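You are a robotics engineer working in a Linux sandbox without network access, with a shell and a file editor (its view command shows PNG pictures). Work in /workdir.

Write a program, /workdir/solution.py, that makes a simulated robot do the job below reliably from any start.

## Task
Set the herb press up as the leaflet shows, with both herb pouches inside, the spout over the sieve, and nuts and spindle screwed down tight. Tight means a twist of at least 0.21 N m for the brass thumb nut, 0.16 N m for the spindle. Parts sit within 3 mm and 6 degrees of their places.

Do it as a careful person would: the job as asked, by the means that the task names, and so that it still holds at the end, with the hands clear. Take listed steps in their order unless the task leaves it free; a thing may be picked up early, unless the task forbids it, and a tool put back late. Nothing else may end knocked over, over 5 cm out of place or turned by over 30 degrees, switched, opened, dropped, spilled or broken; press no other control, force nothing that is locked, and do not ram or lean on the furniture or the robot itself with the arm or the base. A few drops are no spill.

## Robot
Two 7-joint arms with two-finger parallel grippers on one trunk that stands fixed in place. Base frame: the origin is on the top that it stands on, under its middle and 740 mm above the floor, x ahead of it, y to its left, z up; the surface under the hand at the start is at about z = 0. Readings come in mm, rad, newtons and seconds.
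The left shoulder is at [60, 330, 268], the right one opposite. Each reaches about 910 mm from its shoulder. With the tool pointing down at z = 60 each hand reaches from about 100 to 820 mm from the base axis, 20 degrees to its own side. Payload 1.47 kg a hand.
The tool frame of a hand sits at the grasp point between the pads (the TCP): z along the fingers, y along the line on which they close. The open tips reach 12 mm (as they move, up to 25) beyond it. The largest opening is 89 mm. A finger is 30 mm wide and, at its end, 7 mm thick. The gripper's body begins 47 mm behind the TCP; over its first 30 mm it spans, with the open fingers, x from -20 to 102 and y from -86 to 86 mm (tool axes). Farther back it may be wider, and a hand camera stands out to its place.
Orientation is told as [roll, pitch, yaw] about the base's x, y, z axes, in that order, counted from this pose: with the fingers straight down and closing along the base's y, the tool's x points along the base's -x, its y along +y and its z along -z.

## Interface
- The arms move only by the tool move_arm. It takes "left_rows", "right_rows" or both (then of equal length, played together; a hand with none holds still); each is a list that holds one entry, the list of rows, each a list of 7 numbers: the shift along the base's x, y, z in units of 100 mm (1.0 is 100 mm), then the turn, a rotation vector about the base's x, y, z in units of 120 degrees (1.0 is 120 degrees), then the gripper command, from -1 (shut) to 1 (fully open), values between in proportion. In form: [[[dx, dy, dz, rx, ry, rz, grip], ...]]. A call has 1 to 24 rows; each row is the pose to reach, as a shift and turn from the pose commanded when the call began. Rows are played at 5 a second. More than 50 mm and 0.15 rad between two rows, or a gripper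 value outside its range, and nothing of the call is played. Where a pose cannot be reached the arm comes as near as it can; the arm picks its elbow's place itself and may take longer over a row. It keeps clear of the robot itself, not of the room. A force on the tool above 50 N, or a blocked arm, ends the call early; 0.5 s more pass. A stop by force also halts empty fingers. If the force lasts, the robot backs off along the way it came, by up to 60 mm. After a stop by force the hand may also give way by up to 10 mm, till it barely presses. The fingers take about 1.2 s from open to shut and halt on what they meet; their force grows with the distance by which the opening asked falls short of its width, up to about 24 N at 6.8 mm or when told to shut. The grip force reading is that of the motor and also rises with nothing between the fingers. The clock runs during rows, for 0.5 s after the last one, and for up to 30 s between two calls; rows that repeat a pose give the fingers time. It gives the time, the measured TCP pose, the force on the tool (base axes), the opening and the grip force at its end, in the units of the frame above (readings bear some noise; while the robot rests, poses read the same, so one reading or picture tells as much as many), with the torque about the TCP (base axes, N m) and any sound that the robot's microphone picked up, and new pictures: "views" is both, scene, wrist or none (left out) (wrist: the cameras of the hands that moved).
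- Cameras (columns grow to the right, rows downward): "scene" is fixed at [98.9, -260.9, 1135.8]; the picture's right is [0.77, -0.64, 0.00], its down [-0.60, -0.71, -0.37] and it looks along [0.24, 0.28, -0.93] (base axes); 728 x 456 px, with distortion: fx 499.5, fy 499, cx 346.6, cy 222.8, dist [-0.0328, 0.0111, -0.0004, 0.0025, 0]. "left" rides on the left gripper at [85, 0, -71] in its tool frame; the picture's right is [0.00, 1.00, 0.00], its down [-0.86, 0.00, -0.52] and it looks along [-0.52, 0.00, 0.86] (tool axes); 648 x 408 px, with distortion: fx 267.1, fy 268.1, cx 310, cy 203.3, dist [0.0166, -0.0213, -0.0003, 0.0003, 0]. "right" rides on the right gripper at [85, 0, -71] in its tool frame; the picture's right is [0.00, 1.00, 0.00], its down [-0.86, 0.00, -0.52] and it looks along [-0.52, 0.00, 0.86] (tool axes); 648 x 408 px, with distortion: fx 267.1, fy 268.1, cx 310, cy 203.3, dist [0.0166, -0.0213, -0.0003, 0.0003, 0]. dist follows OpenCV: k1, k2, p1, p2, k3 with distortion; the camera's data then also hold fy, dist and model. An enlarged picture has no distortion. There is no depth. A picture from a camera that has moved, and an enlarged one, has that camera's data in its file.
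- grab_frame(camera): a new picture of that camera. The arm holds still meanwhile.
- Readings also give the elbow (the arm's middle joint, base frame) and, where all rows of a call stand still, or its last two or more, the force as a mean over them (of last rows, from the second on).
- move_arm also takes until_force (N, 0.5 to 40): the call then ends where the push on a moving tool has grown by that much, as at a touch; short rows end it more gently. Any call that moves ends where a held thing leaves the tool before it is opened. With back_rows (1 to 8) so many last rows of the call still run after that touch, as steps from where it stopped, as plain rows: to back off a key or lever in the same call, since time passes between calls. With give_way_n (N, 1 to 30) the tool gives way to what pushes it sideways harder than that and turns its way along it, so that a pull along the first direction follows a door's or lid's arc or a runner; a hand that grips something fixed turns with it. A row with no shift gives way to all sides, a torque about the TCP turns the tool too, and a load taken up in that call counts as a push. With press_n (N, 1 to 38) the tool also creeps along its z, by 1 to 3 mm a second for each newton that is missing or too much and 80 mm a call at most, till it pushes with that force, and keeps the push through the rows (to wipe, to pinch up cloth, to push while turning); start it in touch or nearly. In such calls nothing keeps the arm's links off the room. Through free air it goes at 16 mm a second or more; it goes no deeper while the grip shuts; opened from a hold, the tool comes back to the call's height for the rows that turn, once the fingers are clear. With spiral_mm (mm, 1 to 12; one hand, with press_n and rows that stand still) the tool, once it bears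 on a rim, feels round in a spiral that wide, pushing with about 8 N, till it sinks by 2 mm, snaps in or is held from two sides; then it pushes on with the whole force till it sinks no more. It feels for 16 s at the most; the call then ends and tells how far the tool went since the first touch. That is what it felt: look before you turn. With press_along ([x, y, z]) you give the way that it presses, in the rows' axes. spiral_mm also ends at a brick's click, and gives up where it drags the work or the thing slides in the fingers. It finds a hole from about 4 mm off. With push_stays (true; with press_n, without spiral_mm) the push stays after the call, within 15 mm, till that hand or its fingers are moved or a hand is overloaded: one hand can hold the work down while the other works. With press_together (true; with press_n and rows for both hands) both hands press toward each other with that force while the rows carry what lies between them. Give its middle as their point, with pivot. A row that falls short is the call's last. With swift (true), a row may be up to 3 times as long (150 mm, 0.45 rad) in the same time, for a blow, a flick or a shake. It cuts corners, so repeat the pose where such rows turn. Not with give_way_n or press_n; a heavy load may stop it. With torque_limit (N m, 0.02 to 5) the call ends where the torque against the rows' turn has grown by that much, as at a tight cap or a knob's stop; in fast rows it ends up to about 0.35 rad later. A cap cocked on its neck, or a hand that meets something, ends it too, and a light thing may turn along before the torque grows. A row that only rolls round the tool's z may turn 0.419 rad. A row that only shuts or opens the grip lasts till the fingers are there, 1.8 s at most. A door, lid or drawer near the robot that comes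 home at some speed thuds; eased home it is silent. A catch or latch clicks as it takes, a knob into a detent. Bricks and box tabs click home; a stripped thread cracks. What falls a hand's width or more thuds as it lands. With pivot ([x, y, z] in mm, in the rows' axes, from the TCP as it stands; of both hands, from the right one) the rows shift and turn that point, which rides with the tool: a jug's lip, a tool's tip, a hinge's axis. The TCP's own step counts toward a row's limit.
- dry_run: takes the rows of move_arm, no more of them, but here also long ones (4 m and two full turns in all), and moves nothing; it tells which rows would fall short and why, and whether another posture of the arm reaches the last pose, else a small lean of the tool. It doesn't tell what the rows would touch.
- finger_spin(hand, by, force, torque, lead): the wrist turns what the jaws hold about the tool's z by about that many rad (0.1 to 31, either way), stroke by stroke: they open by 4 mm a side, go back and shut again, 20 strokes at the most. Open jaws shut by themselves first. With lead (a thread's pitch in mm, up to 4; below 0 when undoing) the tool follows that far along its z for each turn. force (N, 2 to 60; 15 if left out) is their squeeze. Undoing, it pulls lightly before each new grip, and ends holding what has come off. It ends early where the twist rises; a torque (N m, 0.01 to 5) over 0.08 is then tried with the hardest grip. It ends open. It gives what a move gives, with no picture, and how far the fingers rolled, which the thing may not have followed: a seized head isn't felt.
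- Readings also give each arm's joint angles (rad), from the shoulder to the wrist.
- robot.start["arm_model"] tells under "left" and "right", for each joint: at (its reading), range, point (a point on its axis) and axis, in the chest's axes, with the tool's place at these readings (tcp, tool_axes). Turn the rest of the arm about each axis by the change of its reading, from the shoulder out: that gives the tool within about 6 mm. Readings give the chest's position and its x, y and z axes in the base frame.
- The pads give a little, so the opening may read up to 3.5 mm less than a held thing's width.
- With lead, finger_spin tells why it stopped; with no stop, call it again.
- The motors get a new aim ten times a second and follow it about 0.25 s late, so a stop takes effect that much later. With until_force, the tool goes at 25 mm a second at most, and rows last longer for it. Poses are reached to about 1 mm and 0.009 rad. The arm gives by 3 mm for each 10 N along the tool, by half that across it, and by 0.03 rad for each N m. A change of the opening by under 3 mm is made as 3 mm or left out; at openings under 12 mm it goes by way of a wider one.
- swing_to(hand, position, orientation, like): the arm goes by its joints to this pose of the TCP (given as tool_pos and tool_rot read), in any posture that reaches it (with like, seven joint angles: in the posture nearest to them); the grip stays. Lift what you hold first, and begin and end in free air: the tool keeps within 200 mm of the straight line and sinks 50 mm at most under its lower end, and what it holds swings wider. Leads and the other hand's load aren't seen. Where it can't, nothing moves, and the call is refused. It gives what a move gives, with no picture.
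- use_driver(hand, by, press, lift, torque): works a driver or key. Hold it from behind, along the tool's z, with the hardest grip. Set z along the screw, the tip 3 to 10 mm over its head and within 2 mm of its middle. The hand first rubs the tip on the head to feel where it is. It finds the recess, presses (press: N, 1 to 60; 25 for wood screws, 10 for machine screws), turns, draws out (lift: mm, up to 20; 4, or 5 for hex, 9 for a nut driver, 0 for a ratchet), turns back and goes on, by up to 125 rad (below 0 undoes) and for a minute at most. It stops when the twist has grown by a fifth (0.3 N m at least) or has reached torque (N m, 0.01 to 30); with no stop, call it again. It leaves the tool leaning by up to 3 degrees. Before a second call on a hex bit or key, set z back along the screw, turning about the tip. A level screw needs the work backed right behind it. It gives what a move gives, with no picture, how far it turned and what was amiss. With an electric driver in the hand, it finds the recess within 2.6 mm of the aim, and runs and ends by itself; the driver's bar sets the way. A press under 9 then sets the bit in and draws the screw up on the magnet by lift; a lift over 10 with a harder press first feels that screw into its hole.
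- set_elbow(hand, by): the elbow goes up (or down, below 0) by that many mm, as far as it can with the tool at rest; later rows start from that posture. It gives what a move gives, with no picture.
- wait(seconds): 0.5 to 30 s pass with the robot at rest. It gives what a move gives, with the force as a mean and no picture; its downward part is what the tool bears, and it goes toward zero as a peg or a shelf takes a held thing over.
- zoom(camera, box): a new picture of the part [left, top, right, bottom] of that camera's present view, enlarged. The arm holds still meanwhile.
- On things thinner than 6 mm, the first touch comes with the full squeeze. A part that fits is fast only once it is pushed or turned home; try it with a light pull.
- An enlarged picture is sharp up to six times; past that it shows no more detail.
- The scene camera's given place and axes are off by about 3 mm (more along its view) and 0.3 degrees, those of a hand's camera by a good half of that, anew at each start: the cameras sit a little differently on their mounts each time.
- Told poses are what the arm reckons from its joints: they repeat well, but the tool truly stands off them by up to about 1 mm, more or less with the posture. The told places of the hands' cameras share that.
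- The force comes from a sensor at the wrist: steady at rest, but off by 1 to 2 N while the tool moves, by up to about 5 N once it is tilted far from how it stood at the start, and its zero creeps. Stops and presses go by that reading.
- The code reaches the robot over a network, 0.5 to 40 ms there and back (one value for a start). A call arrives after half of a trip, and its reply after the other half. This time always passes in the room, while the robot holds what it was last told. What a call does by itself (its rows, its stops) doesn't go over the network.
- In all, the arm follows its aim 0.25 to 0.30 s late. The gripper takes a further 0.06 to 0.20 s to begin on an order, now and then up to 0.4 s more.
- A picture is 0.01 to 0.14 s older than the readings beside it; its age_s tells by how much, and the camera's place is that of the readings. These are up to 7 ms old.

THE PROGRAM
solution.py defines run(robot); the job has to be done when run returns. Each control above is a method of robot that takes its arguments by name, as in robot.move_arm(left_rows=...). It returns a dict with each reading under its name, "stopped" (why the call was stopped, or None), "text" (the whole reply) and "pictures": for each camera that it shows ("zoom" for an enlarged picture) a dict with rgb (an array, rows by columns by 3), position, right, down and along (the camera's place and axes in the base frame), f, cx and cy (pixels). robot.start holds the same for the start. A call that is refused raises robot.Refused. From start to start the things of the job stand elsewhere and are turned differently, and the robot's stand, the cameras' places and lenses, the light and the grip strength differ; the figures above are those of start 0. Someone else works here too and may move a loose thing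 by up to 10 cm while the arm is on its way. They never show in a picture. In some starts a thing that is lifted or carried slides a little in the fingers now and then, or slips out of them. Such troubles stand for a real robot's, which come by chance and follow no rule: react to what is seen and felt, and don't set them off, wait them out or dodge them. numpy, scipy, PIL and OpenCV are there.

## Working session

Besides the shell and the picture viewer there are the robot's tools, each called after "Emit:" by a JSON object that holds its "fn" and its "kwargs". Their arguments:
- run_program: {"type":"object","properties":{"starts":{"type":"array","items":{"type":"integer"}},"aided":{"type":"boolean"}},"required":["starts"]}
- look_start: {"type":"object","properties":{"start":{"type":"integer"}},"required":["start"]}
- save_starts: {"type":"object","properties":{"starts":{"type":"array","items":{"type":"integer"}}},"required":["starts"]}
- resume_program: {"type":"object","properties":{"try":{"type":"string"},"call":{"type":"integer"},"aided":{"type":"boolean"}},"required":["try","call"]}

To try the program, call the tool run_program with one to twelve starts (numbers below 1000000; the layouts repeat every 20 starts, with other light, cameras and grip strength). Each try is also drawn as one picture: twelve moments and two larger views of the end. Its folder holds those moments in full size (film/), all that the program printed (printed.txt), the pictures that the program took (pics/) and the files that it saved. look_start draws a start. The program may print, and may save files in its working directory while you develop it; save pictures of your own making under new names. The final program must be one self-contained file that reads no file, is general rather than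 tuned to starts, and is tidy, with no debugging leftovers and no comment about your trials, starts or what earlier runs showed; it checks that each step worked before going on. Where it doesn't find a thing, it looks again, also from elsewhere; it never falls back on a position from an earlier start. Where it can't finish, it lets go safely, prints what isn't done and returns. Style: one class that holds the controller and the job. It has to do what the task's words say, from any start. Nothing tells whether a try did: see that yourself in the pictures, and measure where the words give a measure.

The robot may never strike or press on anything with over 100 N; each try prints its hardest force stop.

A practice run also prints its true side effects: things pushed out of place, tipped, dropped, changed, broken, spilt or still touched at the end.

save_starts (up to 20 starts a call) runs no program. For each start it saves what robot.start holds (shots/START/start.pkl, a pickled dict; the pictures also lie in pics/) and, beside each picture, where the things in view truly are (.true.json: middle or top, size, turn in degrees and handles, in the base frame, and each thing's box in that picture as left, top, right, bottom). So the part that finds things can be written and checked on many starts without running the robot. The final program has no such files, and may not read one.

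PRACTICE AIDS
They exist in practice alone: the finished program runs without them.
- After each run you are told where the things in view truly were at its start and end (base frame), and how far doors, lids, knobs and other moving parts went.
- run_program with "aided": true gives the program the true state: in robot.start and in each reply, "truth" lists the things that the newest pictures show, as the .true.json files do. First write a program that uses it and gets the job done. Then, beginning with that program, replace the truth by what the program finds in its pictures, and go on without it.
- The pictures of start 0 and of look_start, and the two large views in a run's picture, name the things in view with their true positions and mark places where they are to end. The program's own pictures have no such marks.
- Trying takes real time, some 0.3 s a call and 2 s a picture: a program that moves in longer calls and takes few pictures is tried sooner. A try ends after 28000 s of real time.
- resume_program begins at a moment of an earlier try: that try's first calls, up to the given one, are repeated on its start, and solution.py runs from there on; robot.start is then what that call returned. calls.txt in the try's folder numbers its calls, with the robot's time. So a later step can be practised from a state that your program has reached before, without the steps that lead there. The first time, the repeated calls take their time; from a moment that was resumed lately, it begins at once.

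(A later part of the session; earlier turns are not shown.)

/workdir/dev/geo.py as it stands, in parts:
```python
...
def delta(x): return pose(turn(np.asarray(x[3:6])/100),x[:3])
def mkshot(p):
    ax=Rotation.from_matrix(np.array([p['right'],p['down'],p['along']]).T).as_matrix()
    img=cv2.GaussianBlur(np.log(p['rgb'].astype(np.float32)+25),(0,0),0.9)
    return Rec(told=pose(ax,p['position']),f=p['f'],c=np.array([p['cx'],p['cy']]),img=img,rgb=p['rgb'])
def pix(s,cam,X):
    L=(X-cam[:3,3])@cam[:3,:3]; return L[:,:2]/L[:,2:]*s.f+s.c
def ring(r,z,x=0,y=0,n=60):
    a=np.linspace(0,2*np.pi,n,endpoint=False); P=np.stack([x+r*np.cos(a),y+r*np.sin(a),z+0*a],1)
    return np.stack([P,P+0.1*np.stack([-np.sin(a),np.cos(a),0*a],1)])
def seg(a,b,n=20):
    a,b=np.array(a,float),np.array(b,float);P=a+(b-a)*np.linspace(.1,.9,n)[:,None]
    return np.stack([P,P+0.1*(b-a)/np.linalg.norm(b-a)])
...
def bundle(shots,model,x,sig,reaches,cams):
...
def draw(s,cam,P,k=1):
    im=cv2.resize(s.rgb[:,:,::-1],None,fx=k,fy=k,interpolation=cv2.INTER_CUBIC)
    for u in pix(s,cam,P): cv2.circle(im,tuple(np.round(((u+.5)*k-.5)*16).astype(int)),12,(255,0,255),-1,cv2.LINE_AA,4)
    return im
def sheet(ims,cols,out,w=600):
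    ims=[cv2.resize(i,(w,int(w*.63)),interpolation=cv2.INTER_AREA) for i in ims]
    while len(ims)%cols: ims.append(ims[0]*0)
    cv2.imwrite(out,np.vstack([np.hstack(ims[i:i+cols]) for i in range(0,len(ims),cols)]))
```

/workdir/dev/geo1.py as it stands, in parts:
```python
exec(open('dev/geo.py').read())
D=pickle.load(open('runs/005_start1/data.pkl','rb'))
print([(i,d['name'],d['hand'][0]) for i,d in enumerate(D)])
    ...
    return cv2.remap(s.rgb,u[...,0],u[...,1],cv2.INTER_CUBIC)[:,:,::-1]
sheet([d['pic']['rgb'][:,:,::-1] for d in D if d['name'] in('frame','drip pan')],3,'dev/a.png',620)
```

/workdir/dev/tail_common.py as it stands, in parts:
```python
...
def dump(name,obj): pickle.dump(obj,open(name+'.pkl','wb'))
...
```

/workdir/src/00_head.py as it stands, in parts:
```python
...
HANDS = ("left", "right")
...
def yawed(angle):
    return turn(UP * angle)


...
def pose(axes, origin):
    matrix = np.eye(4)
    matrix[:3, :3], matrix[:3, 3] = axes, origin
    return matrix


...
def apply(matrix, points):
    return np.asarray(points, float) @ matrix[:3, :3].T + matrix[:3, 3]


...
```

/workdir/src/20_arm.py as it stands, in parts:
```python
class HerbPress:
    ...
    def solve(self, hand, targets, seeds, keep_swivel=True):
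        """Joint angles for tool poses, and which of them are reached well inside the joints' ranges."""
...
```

View /workdir/dev/a.png

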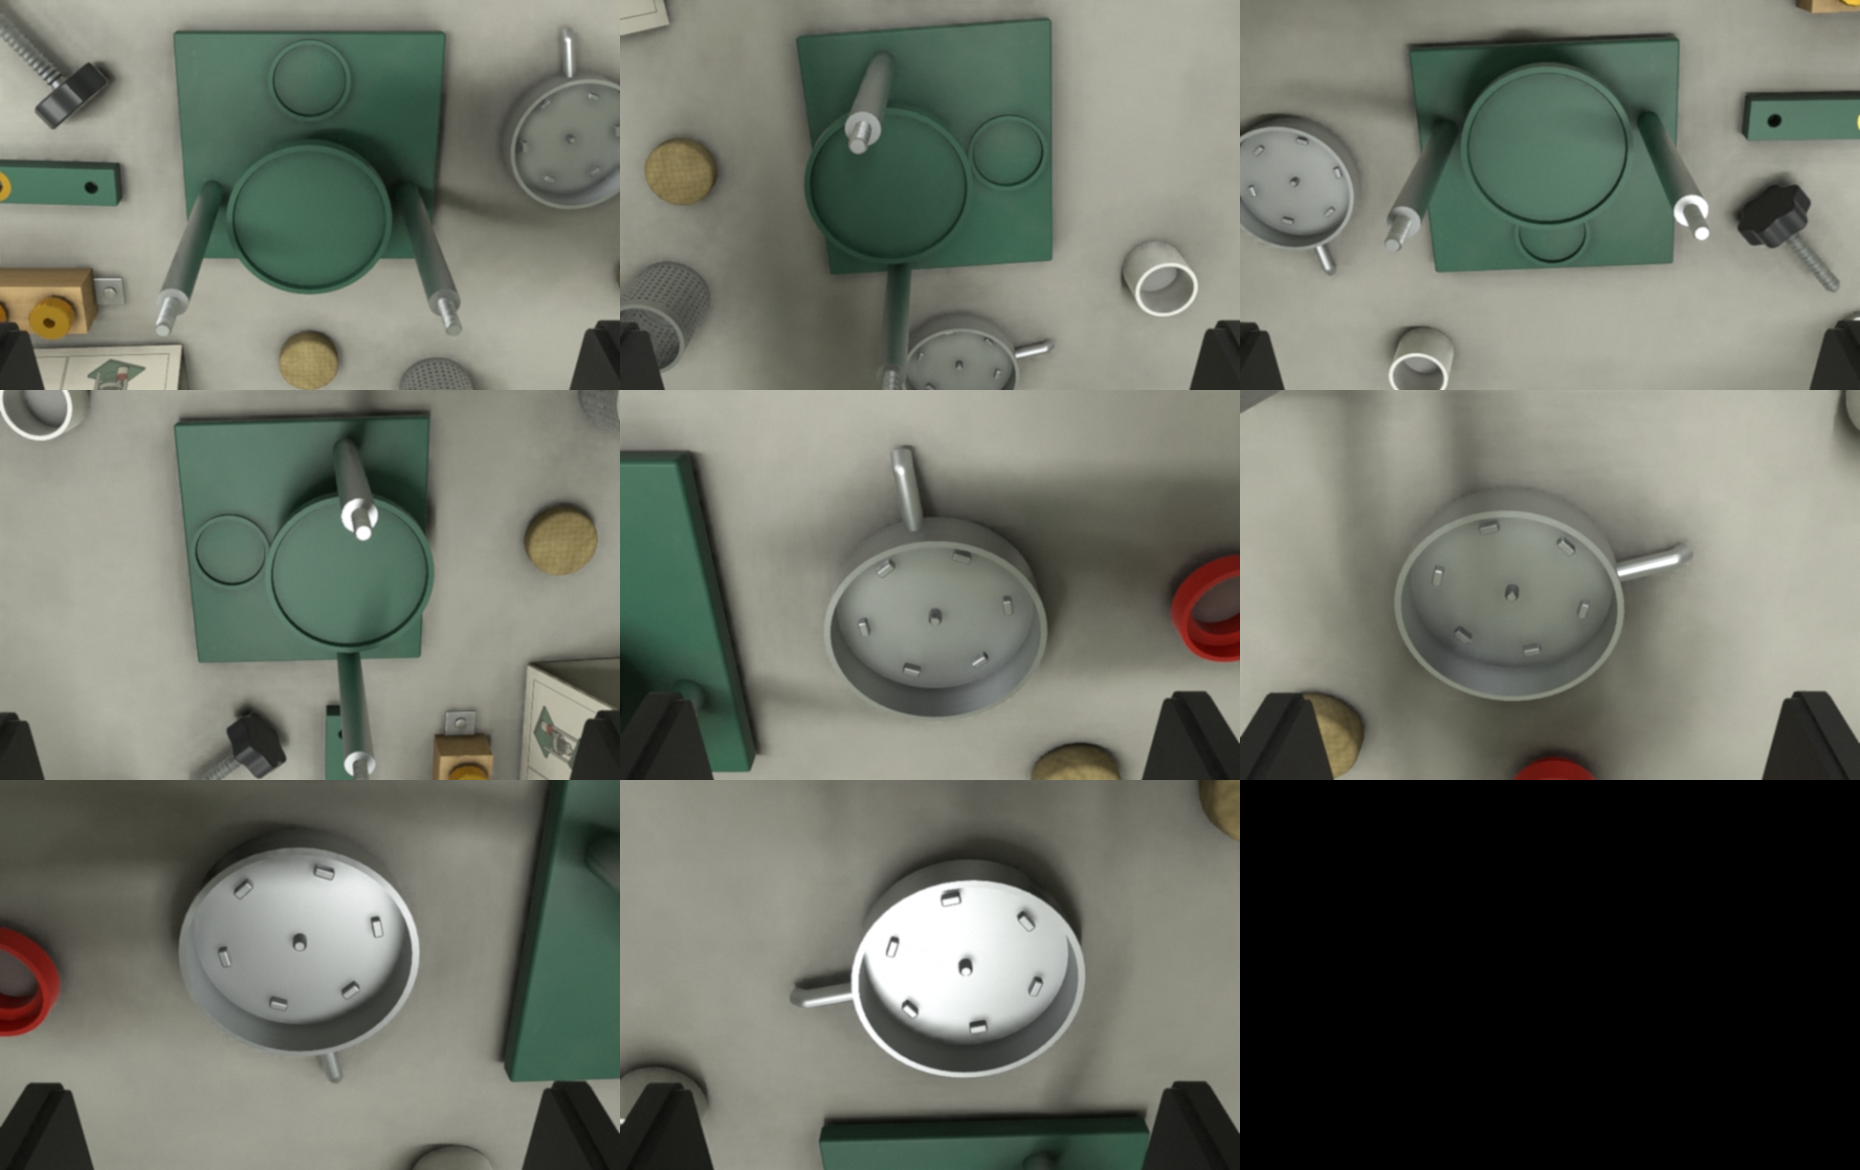

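```bash
cd /workdir; cat > dev/geo2.py <<'E'
exec(open('dev/geo.py').read())
D=pickle.load(open('runs/005_start1/data.pkl','rb'))
for d in D: d['s']=mkshot(d['pic'])
def score(s,cam,E):
    u=pix(s,cam,E[0]);t=pix(s,cam,E[1])-u;t/=np.linalg.norm(t,axis=1,keepdims=True);n=np.stack([t[:,1],-t[:,0]],1)*.7
    f=lambda g:cv2.remap(s.img,g[None,:,0].astype(np.float32),g[None,:,1].astype(np.float32),cv2.INTER_LINEAR,borderMode=cv2.BORDER_REPLICATE)[0]
    return np.minimum(np.linalg.norm(f(u+n)-f(u-n),axis=1),.15).mean()
G={'white beaker':(22,19.2,36,[159,146]),'red sieve':(23.5,20.8,21,[301,346]),'drip pan':(46,43.3,24,[294+15.4*np.cos(np.radians(10)),218+15.4*np.sin(np.radians(10))])}
names=list(G);sel=[d for d in D if d['name'] in G]
x0=[0]*6+sum([[*G[n][3],*G[n][:3]] for n in names],[])
def model(x):
    o=[]
    for d in sel:
        k=6+5*names.index(d['name']);cx,cy,r1,r2,z=x[k:k+5]
        o.append(np.concatenate([ring(r1,z,cx,cy),ring(r2,z,cx,cy)],1))
    return o
cams=lambda x,s:s.told@delta(x)
# per-view offsets first
for d in sel:
    r1,r2,z,c=G[d['name']]
    best=max((score(d['s'],d['s'].told,np.concatenate([ring(r1,z,c[0]+a,c[1]+b),ring(r2,z,c[0]+a,c[1]+b)],1)),a,b) for a in np.arange(-5,5.1,.4) for b in np.arange(-5,5.1,.4))
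    print(d['name'],np.array(best),(np.array([best[1],best[2],0])@d['tool'][:3,:3])[:2])
    d['off']=np.array([best[1],best[2],0])@d['s'].told[:3,:3]
x0[:3]=-np.mean([d['off'] for d in sel],0)
x,sd,m,f=bundle([d['s'] for d in sel],model,x0,[2,2,2,.3,.3,.3]+[3,3,1,1,.5]*3,[6,4,3,2,2],cams)
print(x[:6],sd[:6]);print(x[6:].reshape(-1,5));print(m,f)
ML=delta(x);pickle.dump(x,open('dev/ml.pkl','wb'))
C={n:x[6+5*i:8+5*i] for i,n in enumerate(names)}
C.update({'drain disc':[553,293],'perforated sleeve':[527,143],'herb pouch':[417,297],'frame':[336.3,40]})
ims=[]
def scan(name,c,rs,zs):
    S=[d['s'] for d in D if d['name']==name]
    M=np.array([[np.mean([score(s,s.told@ML,ring(r,z,*c,n=40)) for s in S]) for r in rs] for z in zs])
    pk=(M==ndimage.maximum_filter(M,(7,5)))&(M>.3*M.max())
    print(name,sorted([(round(float(rs[j]),2),round(float(zs[i]),1),round(float(M[i,j]),3)) for i,j in zip(*np.nonzero(pk))],key=lambda a:-a[2])[:9])
scan('white beaker',C['white beaker'],np.arange(15,25,.2),np.arange(-2,40,.5))
scan('red sieve',C['red sieve'],np.arange(12,26,.2),np.arange(-2,25,.5))
scan('drip pan',C['drip pan'],np.arange(1,48,.25),np.arange(-2,27,.5))
scan('drain disc',C['drain disc'],np.arange(2,27,.25),np.arange(-2,12,.5))
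scan('perforated sleeve',C['perforated sleeve'],np.arange(22,32,.2),np.arange(55,66,.5))
scan('herb pouch',C['herb pouch'],np.arange(19,26,.2),np.arange(-2,24,.5))
scan('frame',C['frame'],np.arange(44,56,.25),np.arange(45,80,.5))
for dx in(-74,-75,-76,-77): scan('frame',np.add(C['frame'],[dx,0]),np.arange(20,29,.25),np.arange(8,22,.5))
for dy in(70,-70): scan('frame',np.add(C['frame'],[0,dy]),np.arange(2,11,.25),np.arange(150,195,.5))
E
python3 dev/geo2.py
```

```text
white beaker [ 0.14  2.2  -1.  ] [-2.2  -1.01]
white beaker [0.14 0.6  1.8 ] [-1.84 -0.47]
white beaker [ 0.15 -2.6   0.6 ] [-2.62 -0.48]
white beaker [ 0.15 -1.   -2.2 ] [-2.23 -0.93]
red sieve [ 0.13  2.6  -0.6 ] [-2.6  -0.61]
red sieve [0.13 1.4  2.6 ] [-2.69 -1.21]
red sieve [ 0.13 -1.8   1.  ] [-1.84 -0.92]
red sieve [ 0.13 -1.   -2.2 ] [-2.23 -0.93]
drip pan [ 0.11  3.4  -0.6 ] [-3.4  -0.59]
drip pan [0.14 1.8  2.6 ] [-2.73 -1.6 ]
drip pan [ 0.11 -1.4   1.4 ] [-1.46 -1.34]
drip pan [ 0.13  0.2  -1.8 ] [-1.79  0.26]
[ 0.57 -1.71 -1.24  0.07  0.07  0.06] [0.51 0.49 1.66 0.2  0.22 0.27]
[[158.76 145.68  21.95  19.3   36.15]
 [301.33 346.26  23.38  20.84  20.93]
 [310.24 220.96  45.94  43.25  23.92]]
0.30854527986378155 0.7701388888888889
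white beaker [(19.4, 36.0, 0.148), (22.0, 36.0, 0.142), (20.4, 38.5, 0.084), (21.6, 1.0, 0.08), (21.0, 33.5, 0.077), (22.2, 32.0, 0.057)]
red sieve [(15.4, 12.0, 0.134), (23.4, 21.0, 0.127), (20.8, 21.0, 0.117), (23.0, 9.0, 0.102), (12.8, 6.5, 0.094), (14.6, 4.0, 0.092), (21.6, 24.0, 0.084), (22.4, 18.5, 0.082), (20.0, 14.0, 0.079)]
drip pan [(2.75, 3.5, 0.141), (1.75, 9.5, 0.129), (46.0, 24.0, 0.128), (43.25, 24.0, 0.119), (1.0, 0.0, 0.106), (45.25, -2.0, 0.079), (45.5, 0.5, 0.077), (40.75, 7.5, 0.075), (43.75, 3.0, 0.066)]
drain disc [(15.0, 8.5, 0.125), (20.0, 8.5, 0.124), (10.0, 8.5, 0.123), (14.0, 10.5, 0.113), (12.75, 4.5, 0.095), (3.5, 10.5, 0.095), (18.0, 4.5, 0.094), (15.75, 0.5, 0.089), (23.0, -2.0, 0.082)]
perforated sleeve [(25.8, 63.0, 0.134), (24.4, 59.5, 0.105), (22.6, 56.5, 0.098), (23.4, 58.0, 0.094), (29.0, 63.0, 0.081), (24.0, 65.5, 0.081), (25.2, 55.5, 0.08), (28.0, 60.0, 0.076), (22.8, 61.0, 0.076)]
herb pouch [(22.6, 17.0, 0.062), (24.0, 15.0, 0.052), (24.2, 4.5, 0.047), (22.8, 1.5, 0.045), (22.4, -0.5, 0.044), (25.8, 12.5, 0.043), (25.4, 10.0, 0.041), (19.8, -2.0, 0.027), (19.2, 9.0, 0.025)]
frame [(51.25, 45.0, 0.06), (44.0, 61.5, 0.06), (54.5, 75.5, 0.059), (49.25, 79.0, 0.059), (55.5, 67.5, 0.058), (48.25, 79.5, 0.058), (47.0, 55.5, 0.057), (49.25, 50.0, 0.056), (48.5, 52.0, 0.056)]
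frame [(27.0, 8.0, 0.08), (27.25, 11.5, 0.08), (26.75, 14.0, 0.078), (26.0, 17.5, 0.078), (25.75, 8.5, 0.077), (25.0, 11.0, 0.077), (23.0, 15.5, 0.075), (22.75, 9.5, 0.073), (21.25, 17.0, 0.072)]
frame [(28.0, 9.5, 0.075), (25.0, 9.5, 0.074), (26.75, 13.0, 0.074), (24.25, 11.5, 0.073), (26.0, 16.0, 0.072), (22.0, 14.5, 0.071), (27.5, 18.0, 0.071), (25.5, 14.0, 0.07), (25.0, 17.0, 0.07)]
frame [(25.0, 8.0, 0.071), (24.0, 9.0, 0.071), (25.5, 14.5, 0.071), (23.0, 11.5, 0.067), (26.75, 9.5, 0.066), (21.5, 14.5, 0.066), (23.75, 17.5, 0.066), (27.5, 8.0, 0.065), (21.75, 19.5, 0.065)]
frame [(23.75, 8.0, 0.068), (24.75, 12.0, 0.067), (23.75, 14.5, 0.065), (22.5, 18.5, 0.065), (20.75, 21.0, 0.063), (20.0, 14.5, 0.062), (25.25, 19.0, 0.06), (28.25, 9.0, 0.057), (27.5, 19.0, 0.056)]
frame [(2.0, 164.5, 0.074), (2.0, 166.5, 0.074), (2.0, 172.5, 0.068), (2.0, 180.5, 0.06), (2.75, 150.0, 0.052), (5.5, 176.5, 0.05), (10.75, 150.5, 0.049), (4.25, 176.0, 0.049), (2.0, 187.5, 0.049)]
frame [(2.25, 165.0, 0.068), (2.0, 170.0, 0.06), (5.75, 150.0, 0.058), (8.5, 154.5, 0.054), (3.25, 153.5, 0.053), (3.0, 155.5, 0.053), (9.5, 159.5, 0.051), (3.25, 150.0, 0.05), (5.75, 158.5, 0.049)]
```

```bash
cd /workdir; cat > dev/geo3.py <<'E'
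src=open('dev/geo2.py').read()
exec(src[:src.index("G={")]); ML=delta(pickle.load(open('dev/ml.pkl','rb')))
def tri(obs):
    A=np.zeros((3,3));b=np.zeros(3)
    for i,u,v in obs:
        s=D[i]['s'];cam=s.told@ML;k=s.img.shape[1]/620;d=cam[:3,:3]@[*((np.array([u%620,v%390])*k-s.c)/s.f),1];d/=np.linalg.norm(d);M=np.eye(3)-np.outer(d,d);A+=M;b+=M@cam[:3,3]
    return np.linalg.solve(A,b)
print('stud R',tri([(11,163,329),(13,1701,232),(12,858,146)]),'stud L',tri([(11,453,328),(13,1393,243),(14,362,533)]))
print('shoulder R',tri([(11,173,302),(13,1691,211),(12,863,129)]))
print('platform',tri([(11,310,220),(13,1548,145),(12,888,185),(14,350,573)]))
print('seat',tri([(11,310,81),(12,1006,151),(14,231,550)]))
print('corners',tri([(11,174,38),(12,1052,22),(13,1673,262)]),tri([(11,446,38),(14,175,426),(13,1437,270)]),tri([(12,797,39),(13,1679,42)]))
print('spout',tri([(23,902,447),(24,1691,551),(26,792,997)]),'bend',tri([(23,904,462),(24,1677,554),(26,806,995)]),'root',tri([(23,913,527),(26,852,992),(24,1619,572)]))
print('lug',tri([(23,1007,605),(24,1490,525),(25,225,956)]),'pin',tri([(23,936,620),(24,1512,595),(25,300,945),(26,965,970)]))
E
python3 dev/geo3.py
```

```text
stud R [345.83 -28.03 187.71] stud L [345.4  107.51 186.86]
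shoulder R [345.7  -28.08 163.9 ]
platform [346.94  39.75  60.42]
seat [267.44  39.58  12.3 ]
corners [238.76 -46.96  16.85] [238.63 126.24  15.32] [399.22 -46.85  16.4 ]
spout [234.3  207.83   3.88] bend [240.25 208.59   3.86] root [263.67 212.37   9.78]
lug [311.15 237.68 -13.96] pin [309.98 221.11   7.87]
```

```bash
cd /workdir; cat > dev/geo4.py <<'E'
src=open('dev/geo2.py').read()
exec(src[:src.index("G={")]); ml=pickle.load(open('dev/ml.pkl','rb')); ML=delta(ml)
exec(src[src.index("def scan"):src.index("scan('white b")])
c=np.array([346.3,39.8])
scan('frame',c,np.arange(44,56,.25),np.arange(50,70,.5))
for dx in(-79,-80): scan('frame',c+[dx,0],np.arange(20,29,.25),np.arange(8,22,.5))
for dy in(68,-68): scan('frame',c+[-.5,dy],np.arange(2.5,11,.25),np.arange(158,195,.5))
sel=[d for d in D if d['name']=='frame']
def model(x):
    cx,cy,yaw,r1,r2,z1,sx,r3,r4,z2,py,r5,z3,r6,z4,xa,xb,ya,zp=x[6:]
    E=np.concatenate([ring(r1,z1),ring(r2,z1),ring(r3,z2,sx,n=40),ring(r4,z2,sx,n=40)]+[ring(r,z,0,s*py,n=20) for s in(1,-1) for r,z in((r5,z3),(r6,z4))]+
      [seg((xa,-ya,zp),(xa,ya,zp)),seg((xb,-ya,zp),(xb,ya,zp)),seg((xa,ya,zp),(xb,ya,zp)),seg((xa,-ya,zp),(xb,-ya,zp))],1)
    return [apply(pose(yawed(yaw/100),[cx,cy,0]),E)]*len(sel)
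x0=[*ml[:6],*c,0,51,47,60,-80,26,23,15,68,8.5,164,3,190,-110,55,88,11.5]
x,sd,m,f=bundle([d['s'] for d in sel],model,x0,[.5,.5,.5,.1,.1,.1]+[2]*19,[4,3,3,2,2,2],lambda x,s:s.told@delta(x))
print(x[:6]);print(dict(zip('cx,cy,yaw,r1,r2,z1,sx,r3,r4,z2,py,r5,z3,r6,z4,xa,xb,ya,zp'.split(','),np.round(x[6:],2).tolist())),m,f)
sheet([draw(d['s'],d['s'].told@delta(x),model(x)[0][0],2)[20:796,200:1100] for d in sel],2,'dev/a.png',900)
E
python3 dev/geo4.py
```

```text
frame [(50.75, 64.0, 0.122), (48.25, 69.5, 0.122), (49.75, 60.0, 0.119), (47.25, 65.5, 0.116), (51.25, 57.0, 0.113), (52.0, 69.5, 0.099), (55.75, 62.5, 0.057)]
frame [(25.5, 12.5, 0.114), (24.5, 18.5, 0.109), (22.0, 19.0, 0.09)]
frame [(24.5, 11.0, 0.115), (25.5, 15.0, 0.115), (23.75, 19.5, 0.106), (23.25, 16.0, 0.104), (27.75, 18.0, 0.062)]
frame [(2.75, 190.5, 0.103), (8.0, 165.0, 0.101), (3.5, 165.5, 0.093), (2.5, 162.5, 0.086), (4.25, 170.0, 0.085), (3.75, 181.0, 0.082), (7.5, 172.0, 0.07), (5.5, 158.5, 0.068), (2.75, 175.5, 0.065)]
frame [(3.0, 191.0, 0.123), (8.0, 166.0, 0.12), (4.25, 167.0, 0.106), (2.5, 164.0, 0.087), (2.5, 158.0, 0.083), (4.5, 177.5, 0.082), (4.25, 182.0, 0.074), (2.5, 173.5, 0.068)]
[ 0.76 -1.86 -1.23  0.09  0.1   0.06]
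{'cx': 345.84, 'cy': 39.73, 'yaw': 0.19, 'r1': 49.99, 'r2': 46.74, 'z1': 60.34, 'sx': -79.36, 'r3': 25.57, 'r4': 23.25, 'z2': 14.9, 'py': 67.72, 'r5': 8.09, 'z3': 164.97, 'r6': 3.0, 'z4': 190.12, 'xa': -109.88, 'xb': 55.98, 'ya': 88.8, 'zp': 11.26} 0.5357434632785955 0.6104166666666667
```

View /workdir/dev/a.png

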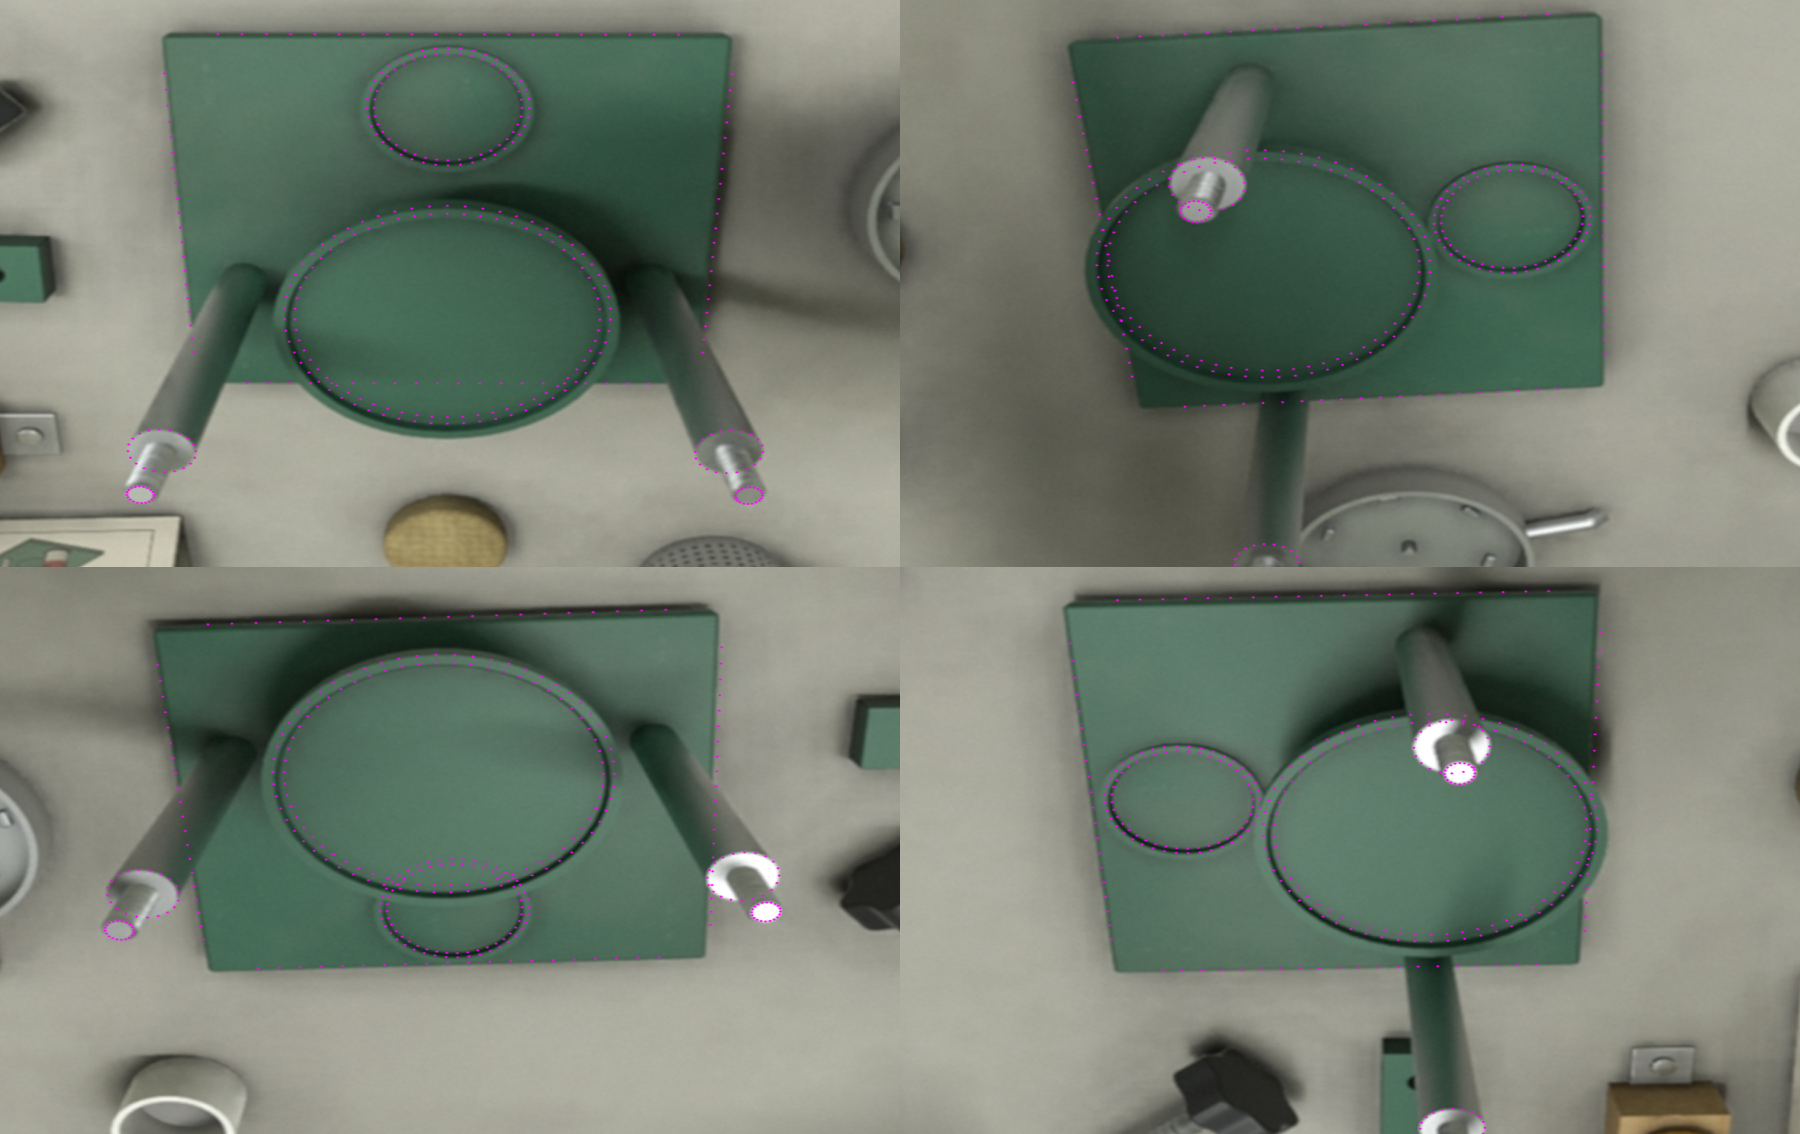

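```bash
cd /workdir; sed -i 's/0,51,47,60,-80,26,23,15,68,8.5,164,3,190/0,50.8,47.3,65,-79.5,26,23.2,15,68,8,165,3,190/; s/^scan.*//; s/^for d[xy] in.*//; s/\[4,3,3,2,2,2\]/[2,2,2,2,2]/' dev/geo4.py; python3 dev/geo4.py
cat > dev/geo5.py <<'E'
src=open('dev/geo2.py').read()
exec(src[:src.index("G={")])
def bar(hx=68,r=4.5,rb=12,rh=6.3,z=16):
    return np.concatenate([seg((-85,14,z),(85,14,z)),seg((-85,-14,z),(85,-14,z)),seg((85,-14,z),(85,14,z),5),seg((-85,-14,z),(-85,14,z),5),ring(r,z,hx,n=16),ring(r,z,-hx,n=16),ring(rb,z,n=24),ring(rh,z,n=16)],1)
sel=[d for d in D if d['name'] in('green crossbar','white plunger','brass thumb nut')]
def model(x):
    o=[]
    for d in sel:
        if d['name'][0]=='g': o.append(apply(pose(yawed(x[8]/100),[x[6],x[7],0]),bar(*x[9:13])))
        elif d['name'][0]=='w': o.append(np.concatenate([ring(x[15],x[16],*x[13:15]),ring(x[17],36,*x[13:15],n=30)],1))
        else:
            c=x[18:20] if d['X'][1]>-170 else x[20:22]
            o.append(np.concatenate([ring(x[22],46,*c),ring(x[23],46,*c,n=20)],1))
    return o
x0=np.array([0]*6+[342,-181,np.radians(88)*100,68,4.5,12,6.3,155,-201,25,8,10,436,-145,436,-195,14.3,4.2])
best=max((np.mean([score(d['s'],d['s'].told@delta([a,b,0,0,0,0]),e) for d,e in zip(sel,model(x0))]),a,b) for a in np.arange(-4,4.1,.4) for b in np.arange(-4,4.1,.4));print(best)
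x0[:2]=best[1:]
x,sd,m,f=bundle([d['s'] for d in sel],model,x0,[2,2,2,.3,.3,.3]+[1.5]*18,[8,6,4,3,3,2,2],lambda x,s:s.told@delta(x))
print(x[:6],x[6:13],x[13:18],x[18:],m,f);pickle.dump(x,open('dev/mr.pkl','wb'))
ims=[draw(d['s'],d['s'].told@delta(x),e[0]) for d,e in zip(sel,model(x))]
sheet([ims[i] for i in(0,2,3,5,6)]+[d['s'].rgb[:,:,::-1] for d in D if d['name']=='spindle'],3,'dev/a.png',620)
E
python3 dev/geo5.py
```

```text
[ 0.75 -1.8  -1.23  0.08  0.1   0.06]
{'cx': 345.92, 'cy': 39.72, 'yaw': 0.17, 'r1': 50.71, 'r2': 47.47, 'z1': 65.13, 'sx': -79.38, 'r3': 25.57, 'r4': 23.29, 'z2': 15.14, 'py': 67.68, 'r5': 8.02, 'z3': 165.13, 'r6': 2.97, 'z4': 190.26, 'xa': -109.9, 'xb': 55.86, 'ya': 88.75, 'zp': 11.57} 0.5016128710618678 0.6666666666666666
(np.float32(0.11012733), np.float64(-8.881784197001252e-16), np.float64(-0.8000000000000007))
[-0.12 -0.71  0.91 -0.02 -0.03  0.03] [ 341.46 -180.82  154.58   68.29    4.51   12.22    6.14] [ 155.   -200.76   25.14    7.6    10.19] [ 435.96 -145.13  436.14 -195.09   14.16    4.35] 0.30975652214300176 0.8441926345609065
```

View /workdir/dev/a.png

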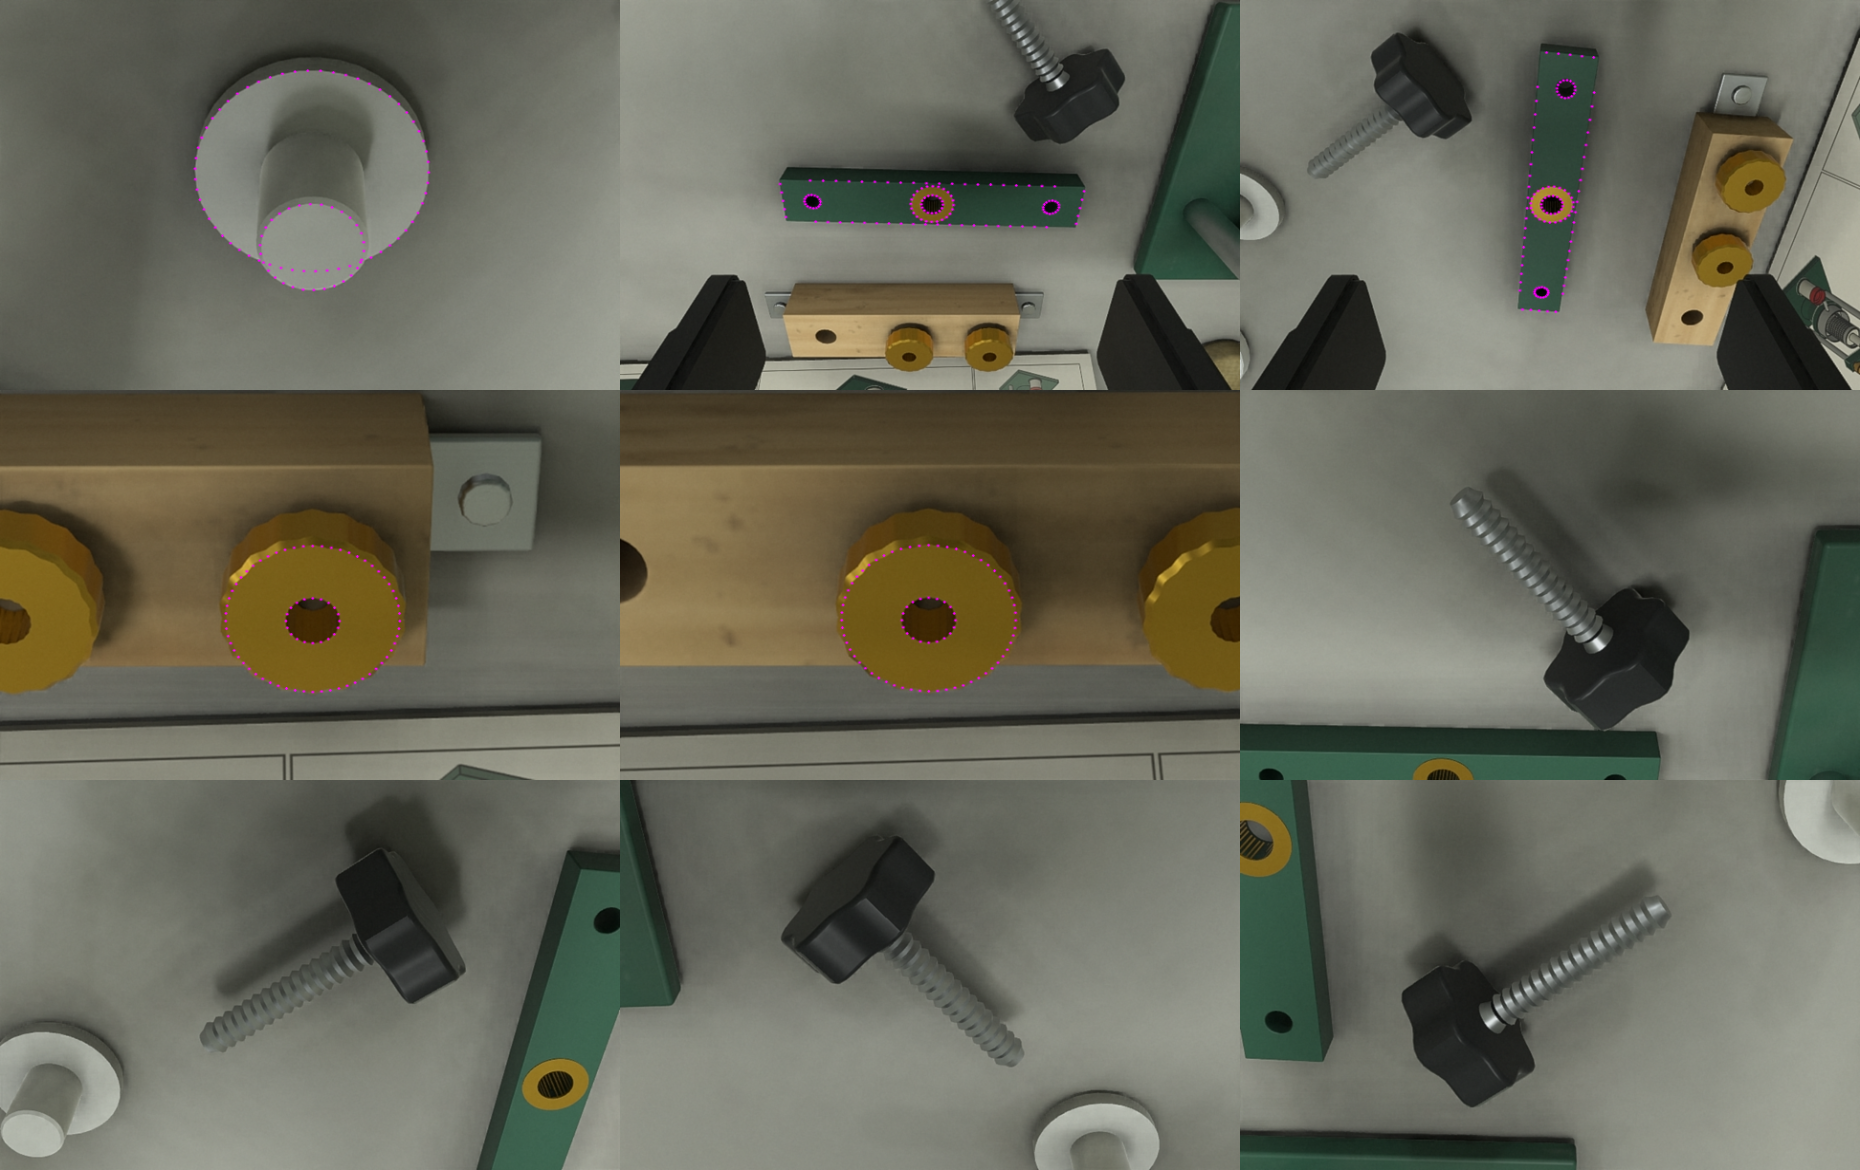

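```bash
cd /workdir; cat > dev/geo6.py <<'E'
exec(open('dev/geo.py').read())
R0=np.diag([-1.,1,-1])
shots=[]
for i in range(20):
    s=pickle.load(open(f'shots/{i}/start.pkl','rb'))
    for h in HANDS:
        p=dict(s['pictures'][h]);K=np.array([[p['f'],0,p['cx']],[0,p['fy'],p['cy']],[0,0,1]]);K2=np.array([[2*p['f'],0,2*p['cx']],[0,2*p['f'],2*p['cy']],[0,0,1]])
        m=cv2.initUndistortRectifyMap(K,np.array(p['dist']),None,K2,(1296,816),cv2.CV_32FC1)
        if i<3: print(h,p['f'],p['fy'],p['cx'],p['cy'],p['dist'])
        p['rgb']=cv2.remap(p['rgb'],*m,cv2.INTER_CUBIC);p['f']*=2;p['cx']*=2;p['cy']*=2
        q=mkshot(p);T=pose(Rotation.from_euler('xyz',s[h+'_tool_rot']).as_matrix()@R0,s[h+'_tool_pos'])
        q.told=np.linalg.inv(T)@q.told;shots.append(q)
M=np.mean([s.told for s in shots],0);print(np.round(M,4), np.std([s.told[:3,3] for s in shots],0))
def fingers(g):
    xt,zt,xf,yo,yo2=g
    return np.concatenate([np.concatenate([seg((9,s*44.45,zt),(-9,s*44.45,zt),8),seg((xf,s*44.45,5),(xf,s*44.45,-22),12),seg((xt,s*45,zt-1),(xt,s*50,zt-1),4),seg((xt,s*yo,6),(xt,s*yo2,-4),6)],1) for s in(1,-1)],1)
sheet([draw(s,s.told,fingers([14,12,-15,51,52])[0],2)[900:1632,400:1562] for s in shots[:12:3]],2,'dev/a.png',800)
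pickle.dump(shots,open('/tmp/fs.pkl','wb'))
E
python3 dev/geo6.py
```

```text
left 267.1 268.1 310.0 203.3 [ 0.02 -0.02 -0.    0.    0.  ]
right 267.1 268.1 310.0 203.3 [ 0.02 -0.02 -0.    0.    0.  ]
left 267.1 268.1 310.0 203.3 [ 0.02 -0.02 -0.    0.    0.  ]
right 267.1 268.1 310.0 203.3 [ 0.02 -0.02 -0.    0.    0.  ]
left 267.1 268.1 310.0 203.3 [ 0.02 -0.02 -0.    0.    0.  ]
right 267.1 268.1 310.0 203.3 [ 0.02 -0.02 -0.    0.    0.  ]
[[ -0.    -0.86  -0.52  85.03]
 [  1.    -0.    -0.    -0.02]
 [  0.    -0.52   0.86 -70.41]
 [  0.     0.     0.     1.  ]] [0.32 0.4  0.25]
```

View /workdir/dev/a.png

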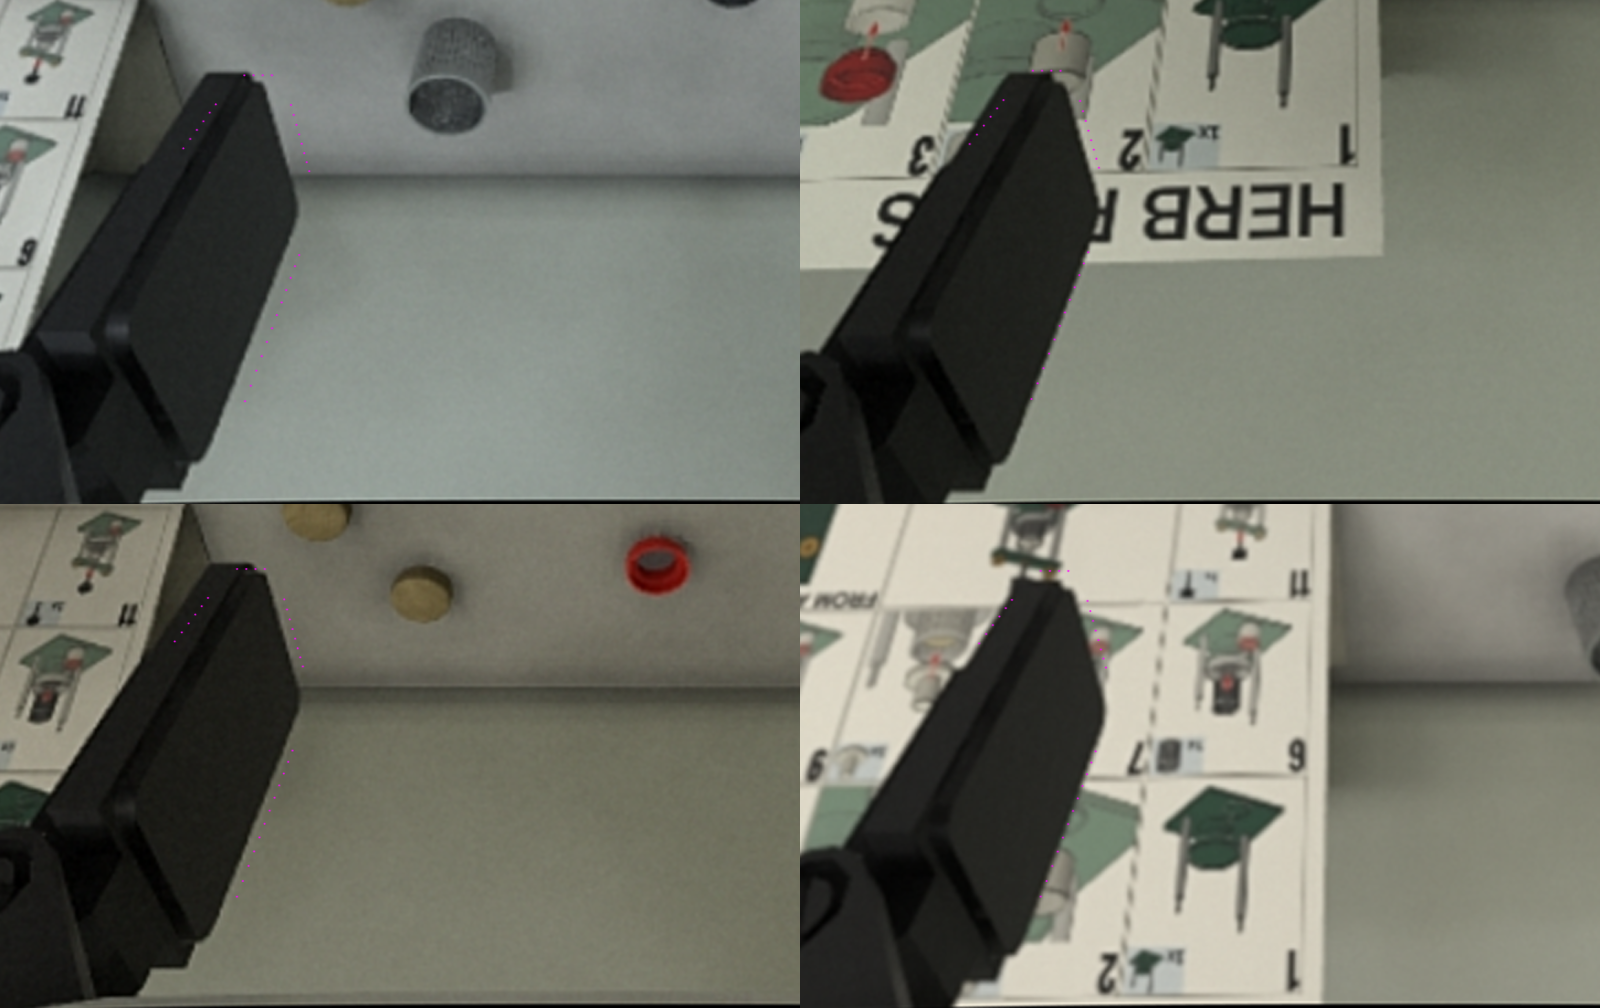

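```bash
cd /workdir; cat > dev/geo7.py <<'E'
src=open('dev/geo2.py').read()
exec(src[:src.index("G={")])
for h in HANDS:
    M=np.array([np.linalg.inv(d['tool'])@d['s'].told for d in D if d['hand']==h]);print(h,M[:,:3,3].mean(0),M[:,:3,3].std(0),Rotation.from_matrix(M[:,:3,:3]).as_rotvec().std(0)*100)
shots=pickle.load(open('/tmp/fs.pkl','rb'))
def fingers(g):
    zt,xf,xf2,zn,yo,yo2=g
    return np.concatenate([np.concatenate([seg((10,s*44.45,zt),(-10,s*44.45,zt),8),seg((xf,s*44.45,6),(xf2,s*44.45,-24),12),seg((15,s*47.6,zn),(15,s*51,zn),4),seg((15,s*yo,9),(15,s*yo2,1),6)],1) for s in(1,-1)],1)
g=np.array([11.5,-15,-15,12,52,52.])
for it in range(3):
    X=[];Gs=[]
    for s in shots:
        E=fingers(g)
        if it==0 or True:
            best=max((score(s,s.told@delta([a,b,0,0,0,0]),E),a,b) for a in np.arange(-4,4.1,.4) for b in np.arange(-4,4.1,.4))
        x,sd,m,f=bundle([s],lambda x:[E],[best[1],best[2],0,0,0,0],[3,3,3,.01,.01,.01],[8,5,3,2],lambda x,s:s.told@delta(x))
        X.append([*x[:3],m,f])
    X=np.array(X);print(X.mean(0),X.std(0),sd[:3])
    off=X[:,:3]-X[:,:3].mean(0)
    cam={id(s):s.told@delta([*o,0,0,0]) for s,o in zip(shots,off)}
    g,sd,m,f=bundle(shots,lambda x:[fingers(x)]*len(shots),g,[2]*6,[6,4,3,2],lambda x,s:cam[id(s)]);print(g,m,f)
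print(X[2:4],pickle.load(open('dev/ml.pkl','rb'))[:6],pickle.load(open('dev/mr.pkl','rb'))[:6])
for h in HANDS:
    d=[d for d in D if d['hand']==h and d['name'] in('drip pan','green crossbar')][0];s=d['s'];E=apply(d['tool'],fingers(g))
    x,sd,m,f=bundle([s],lambda x:[E],[*X[2+(h=='right'),:3],0,0,0],[3,3,3,.01,.01,.01],[8,5,3,2],lambda x,s:s.told@delta(x));print(h,x,f)
E
python3 dev/geo7.py
```

```text
left [ 85.08  -0.01 -70.54] [0.41 0.36 0.14] [0.08 0.1  0.06]
right [ 85.04   0.11 -70.34] [0.09 0.22 0.1 ] [0.1  0.11 0.06]
[ 0.24 -0.15  0.4   0.56  0.51] [0.99 1.39 0.73 0.39 0.09] [0.1  0.23 0.27]
[ 11.54 -14.22 -14.47  11.66  51.82  51.84] 1.0514547506940444 0.4166666666666667
[ 0.3  -0.07  0.31  0.26  0.78] [0.96 1.28 0.89 0.07 0.13] [0.1  0.17 0.3 ]
[ 11.85 -14.93 -14.91  11.43  51.56  51.66] 0.43454269922750555 0.4504166666666667
[0.27 0.3  0.44 0.3  0.72] [0.95 1.4  0.88 0.09 0.13] [0.1  0.17 0.31]
[ 12.13 -15.01 -14.98  11.75  51.65  51.72] 0.7013075648268043 0.4479166666666667
[[-0.16 -1.81  0.32  0.3   0.57]
 [-0.41  1.18  0.5   0.18  0.6 ]] [ 0.57 -1.71 -1.24  0.07  0.07  0.06] [-0.12 -0.71  0.91 -0.02 -0.03  0.03]
left [ 0.35 -2.29 -0.51  0.    0.    0.  ] 0.5333333333333333
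right [-0.4   1.39 -0.34 -0.    0.    0.  ] 0.26666666666666666
```

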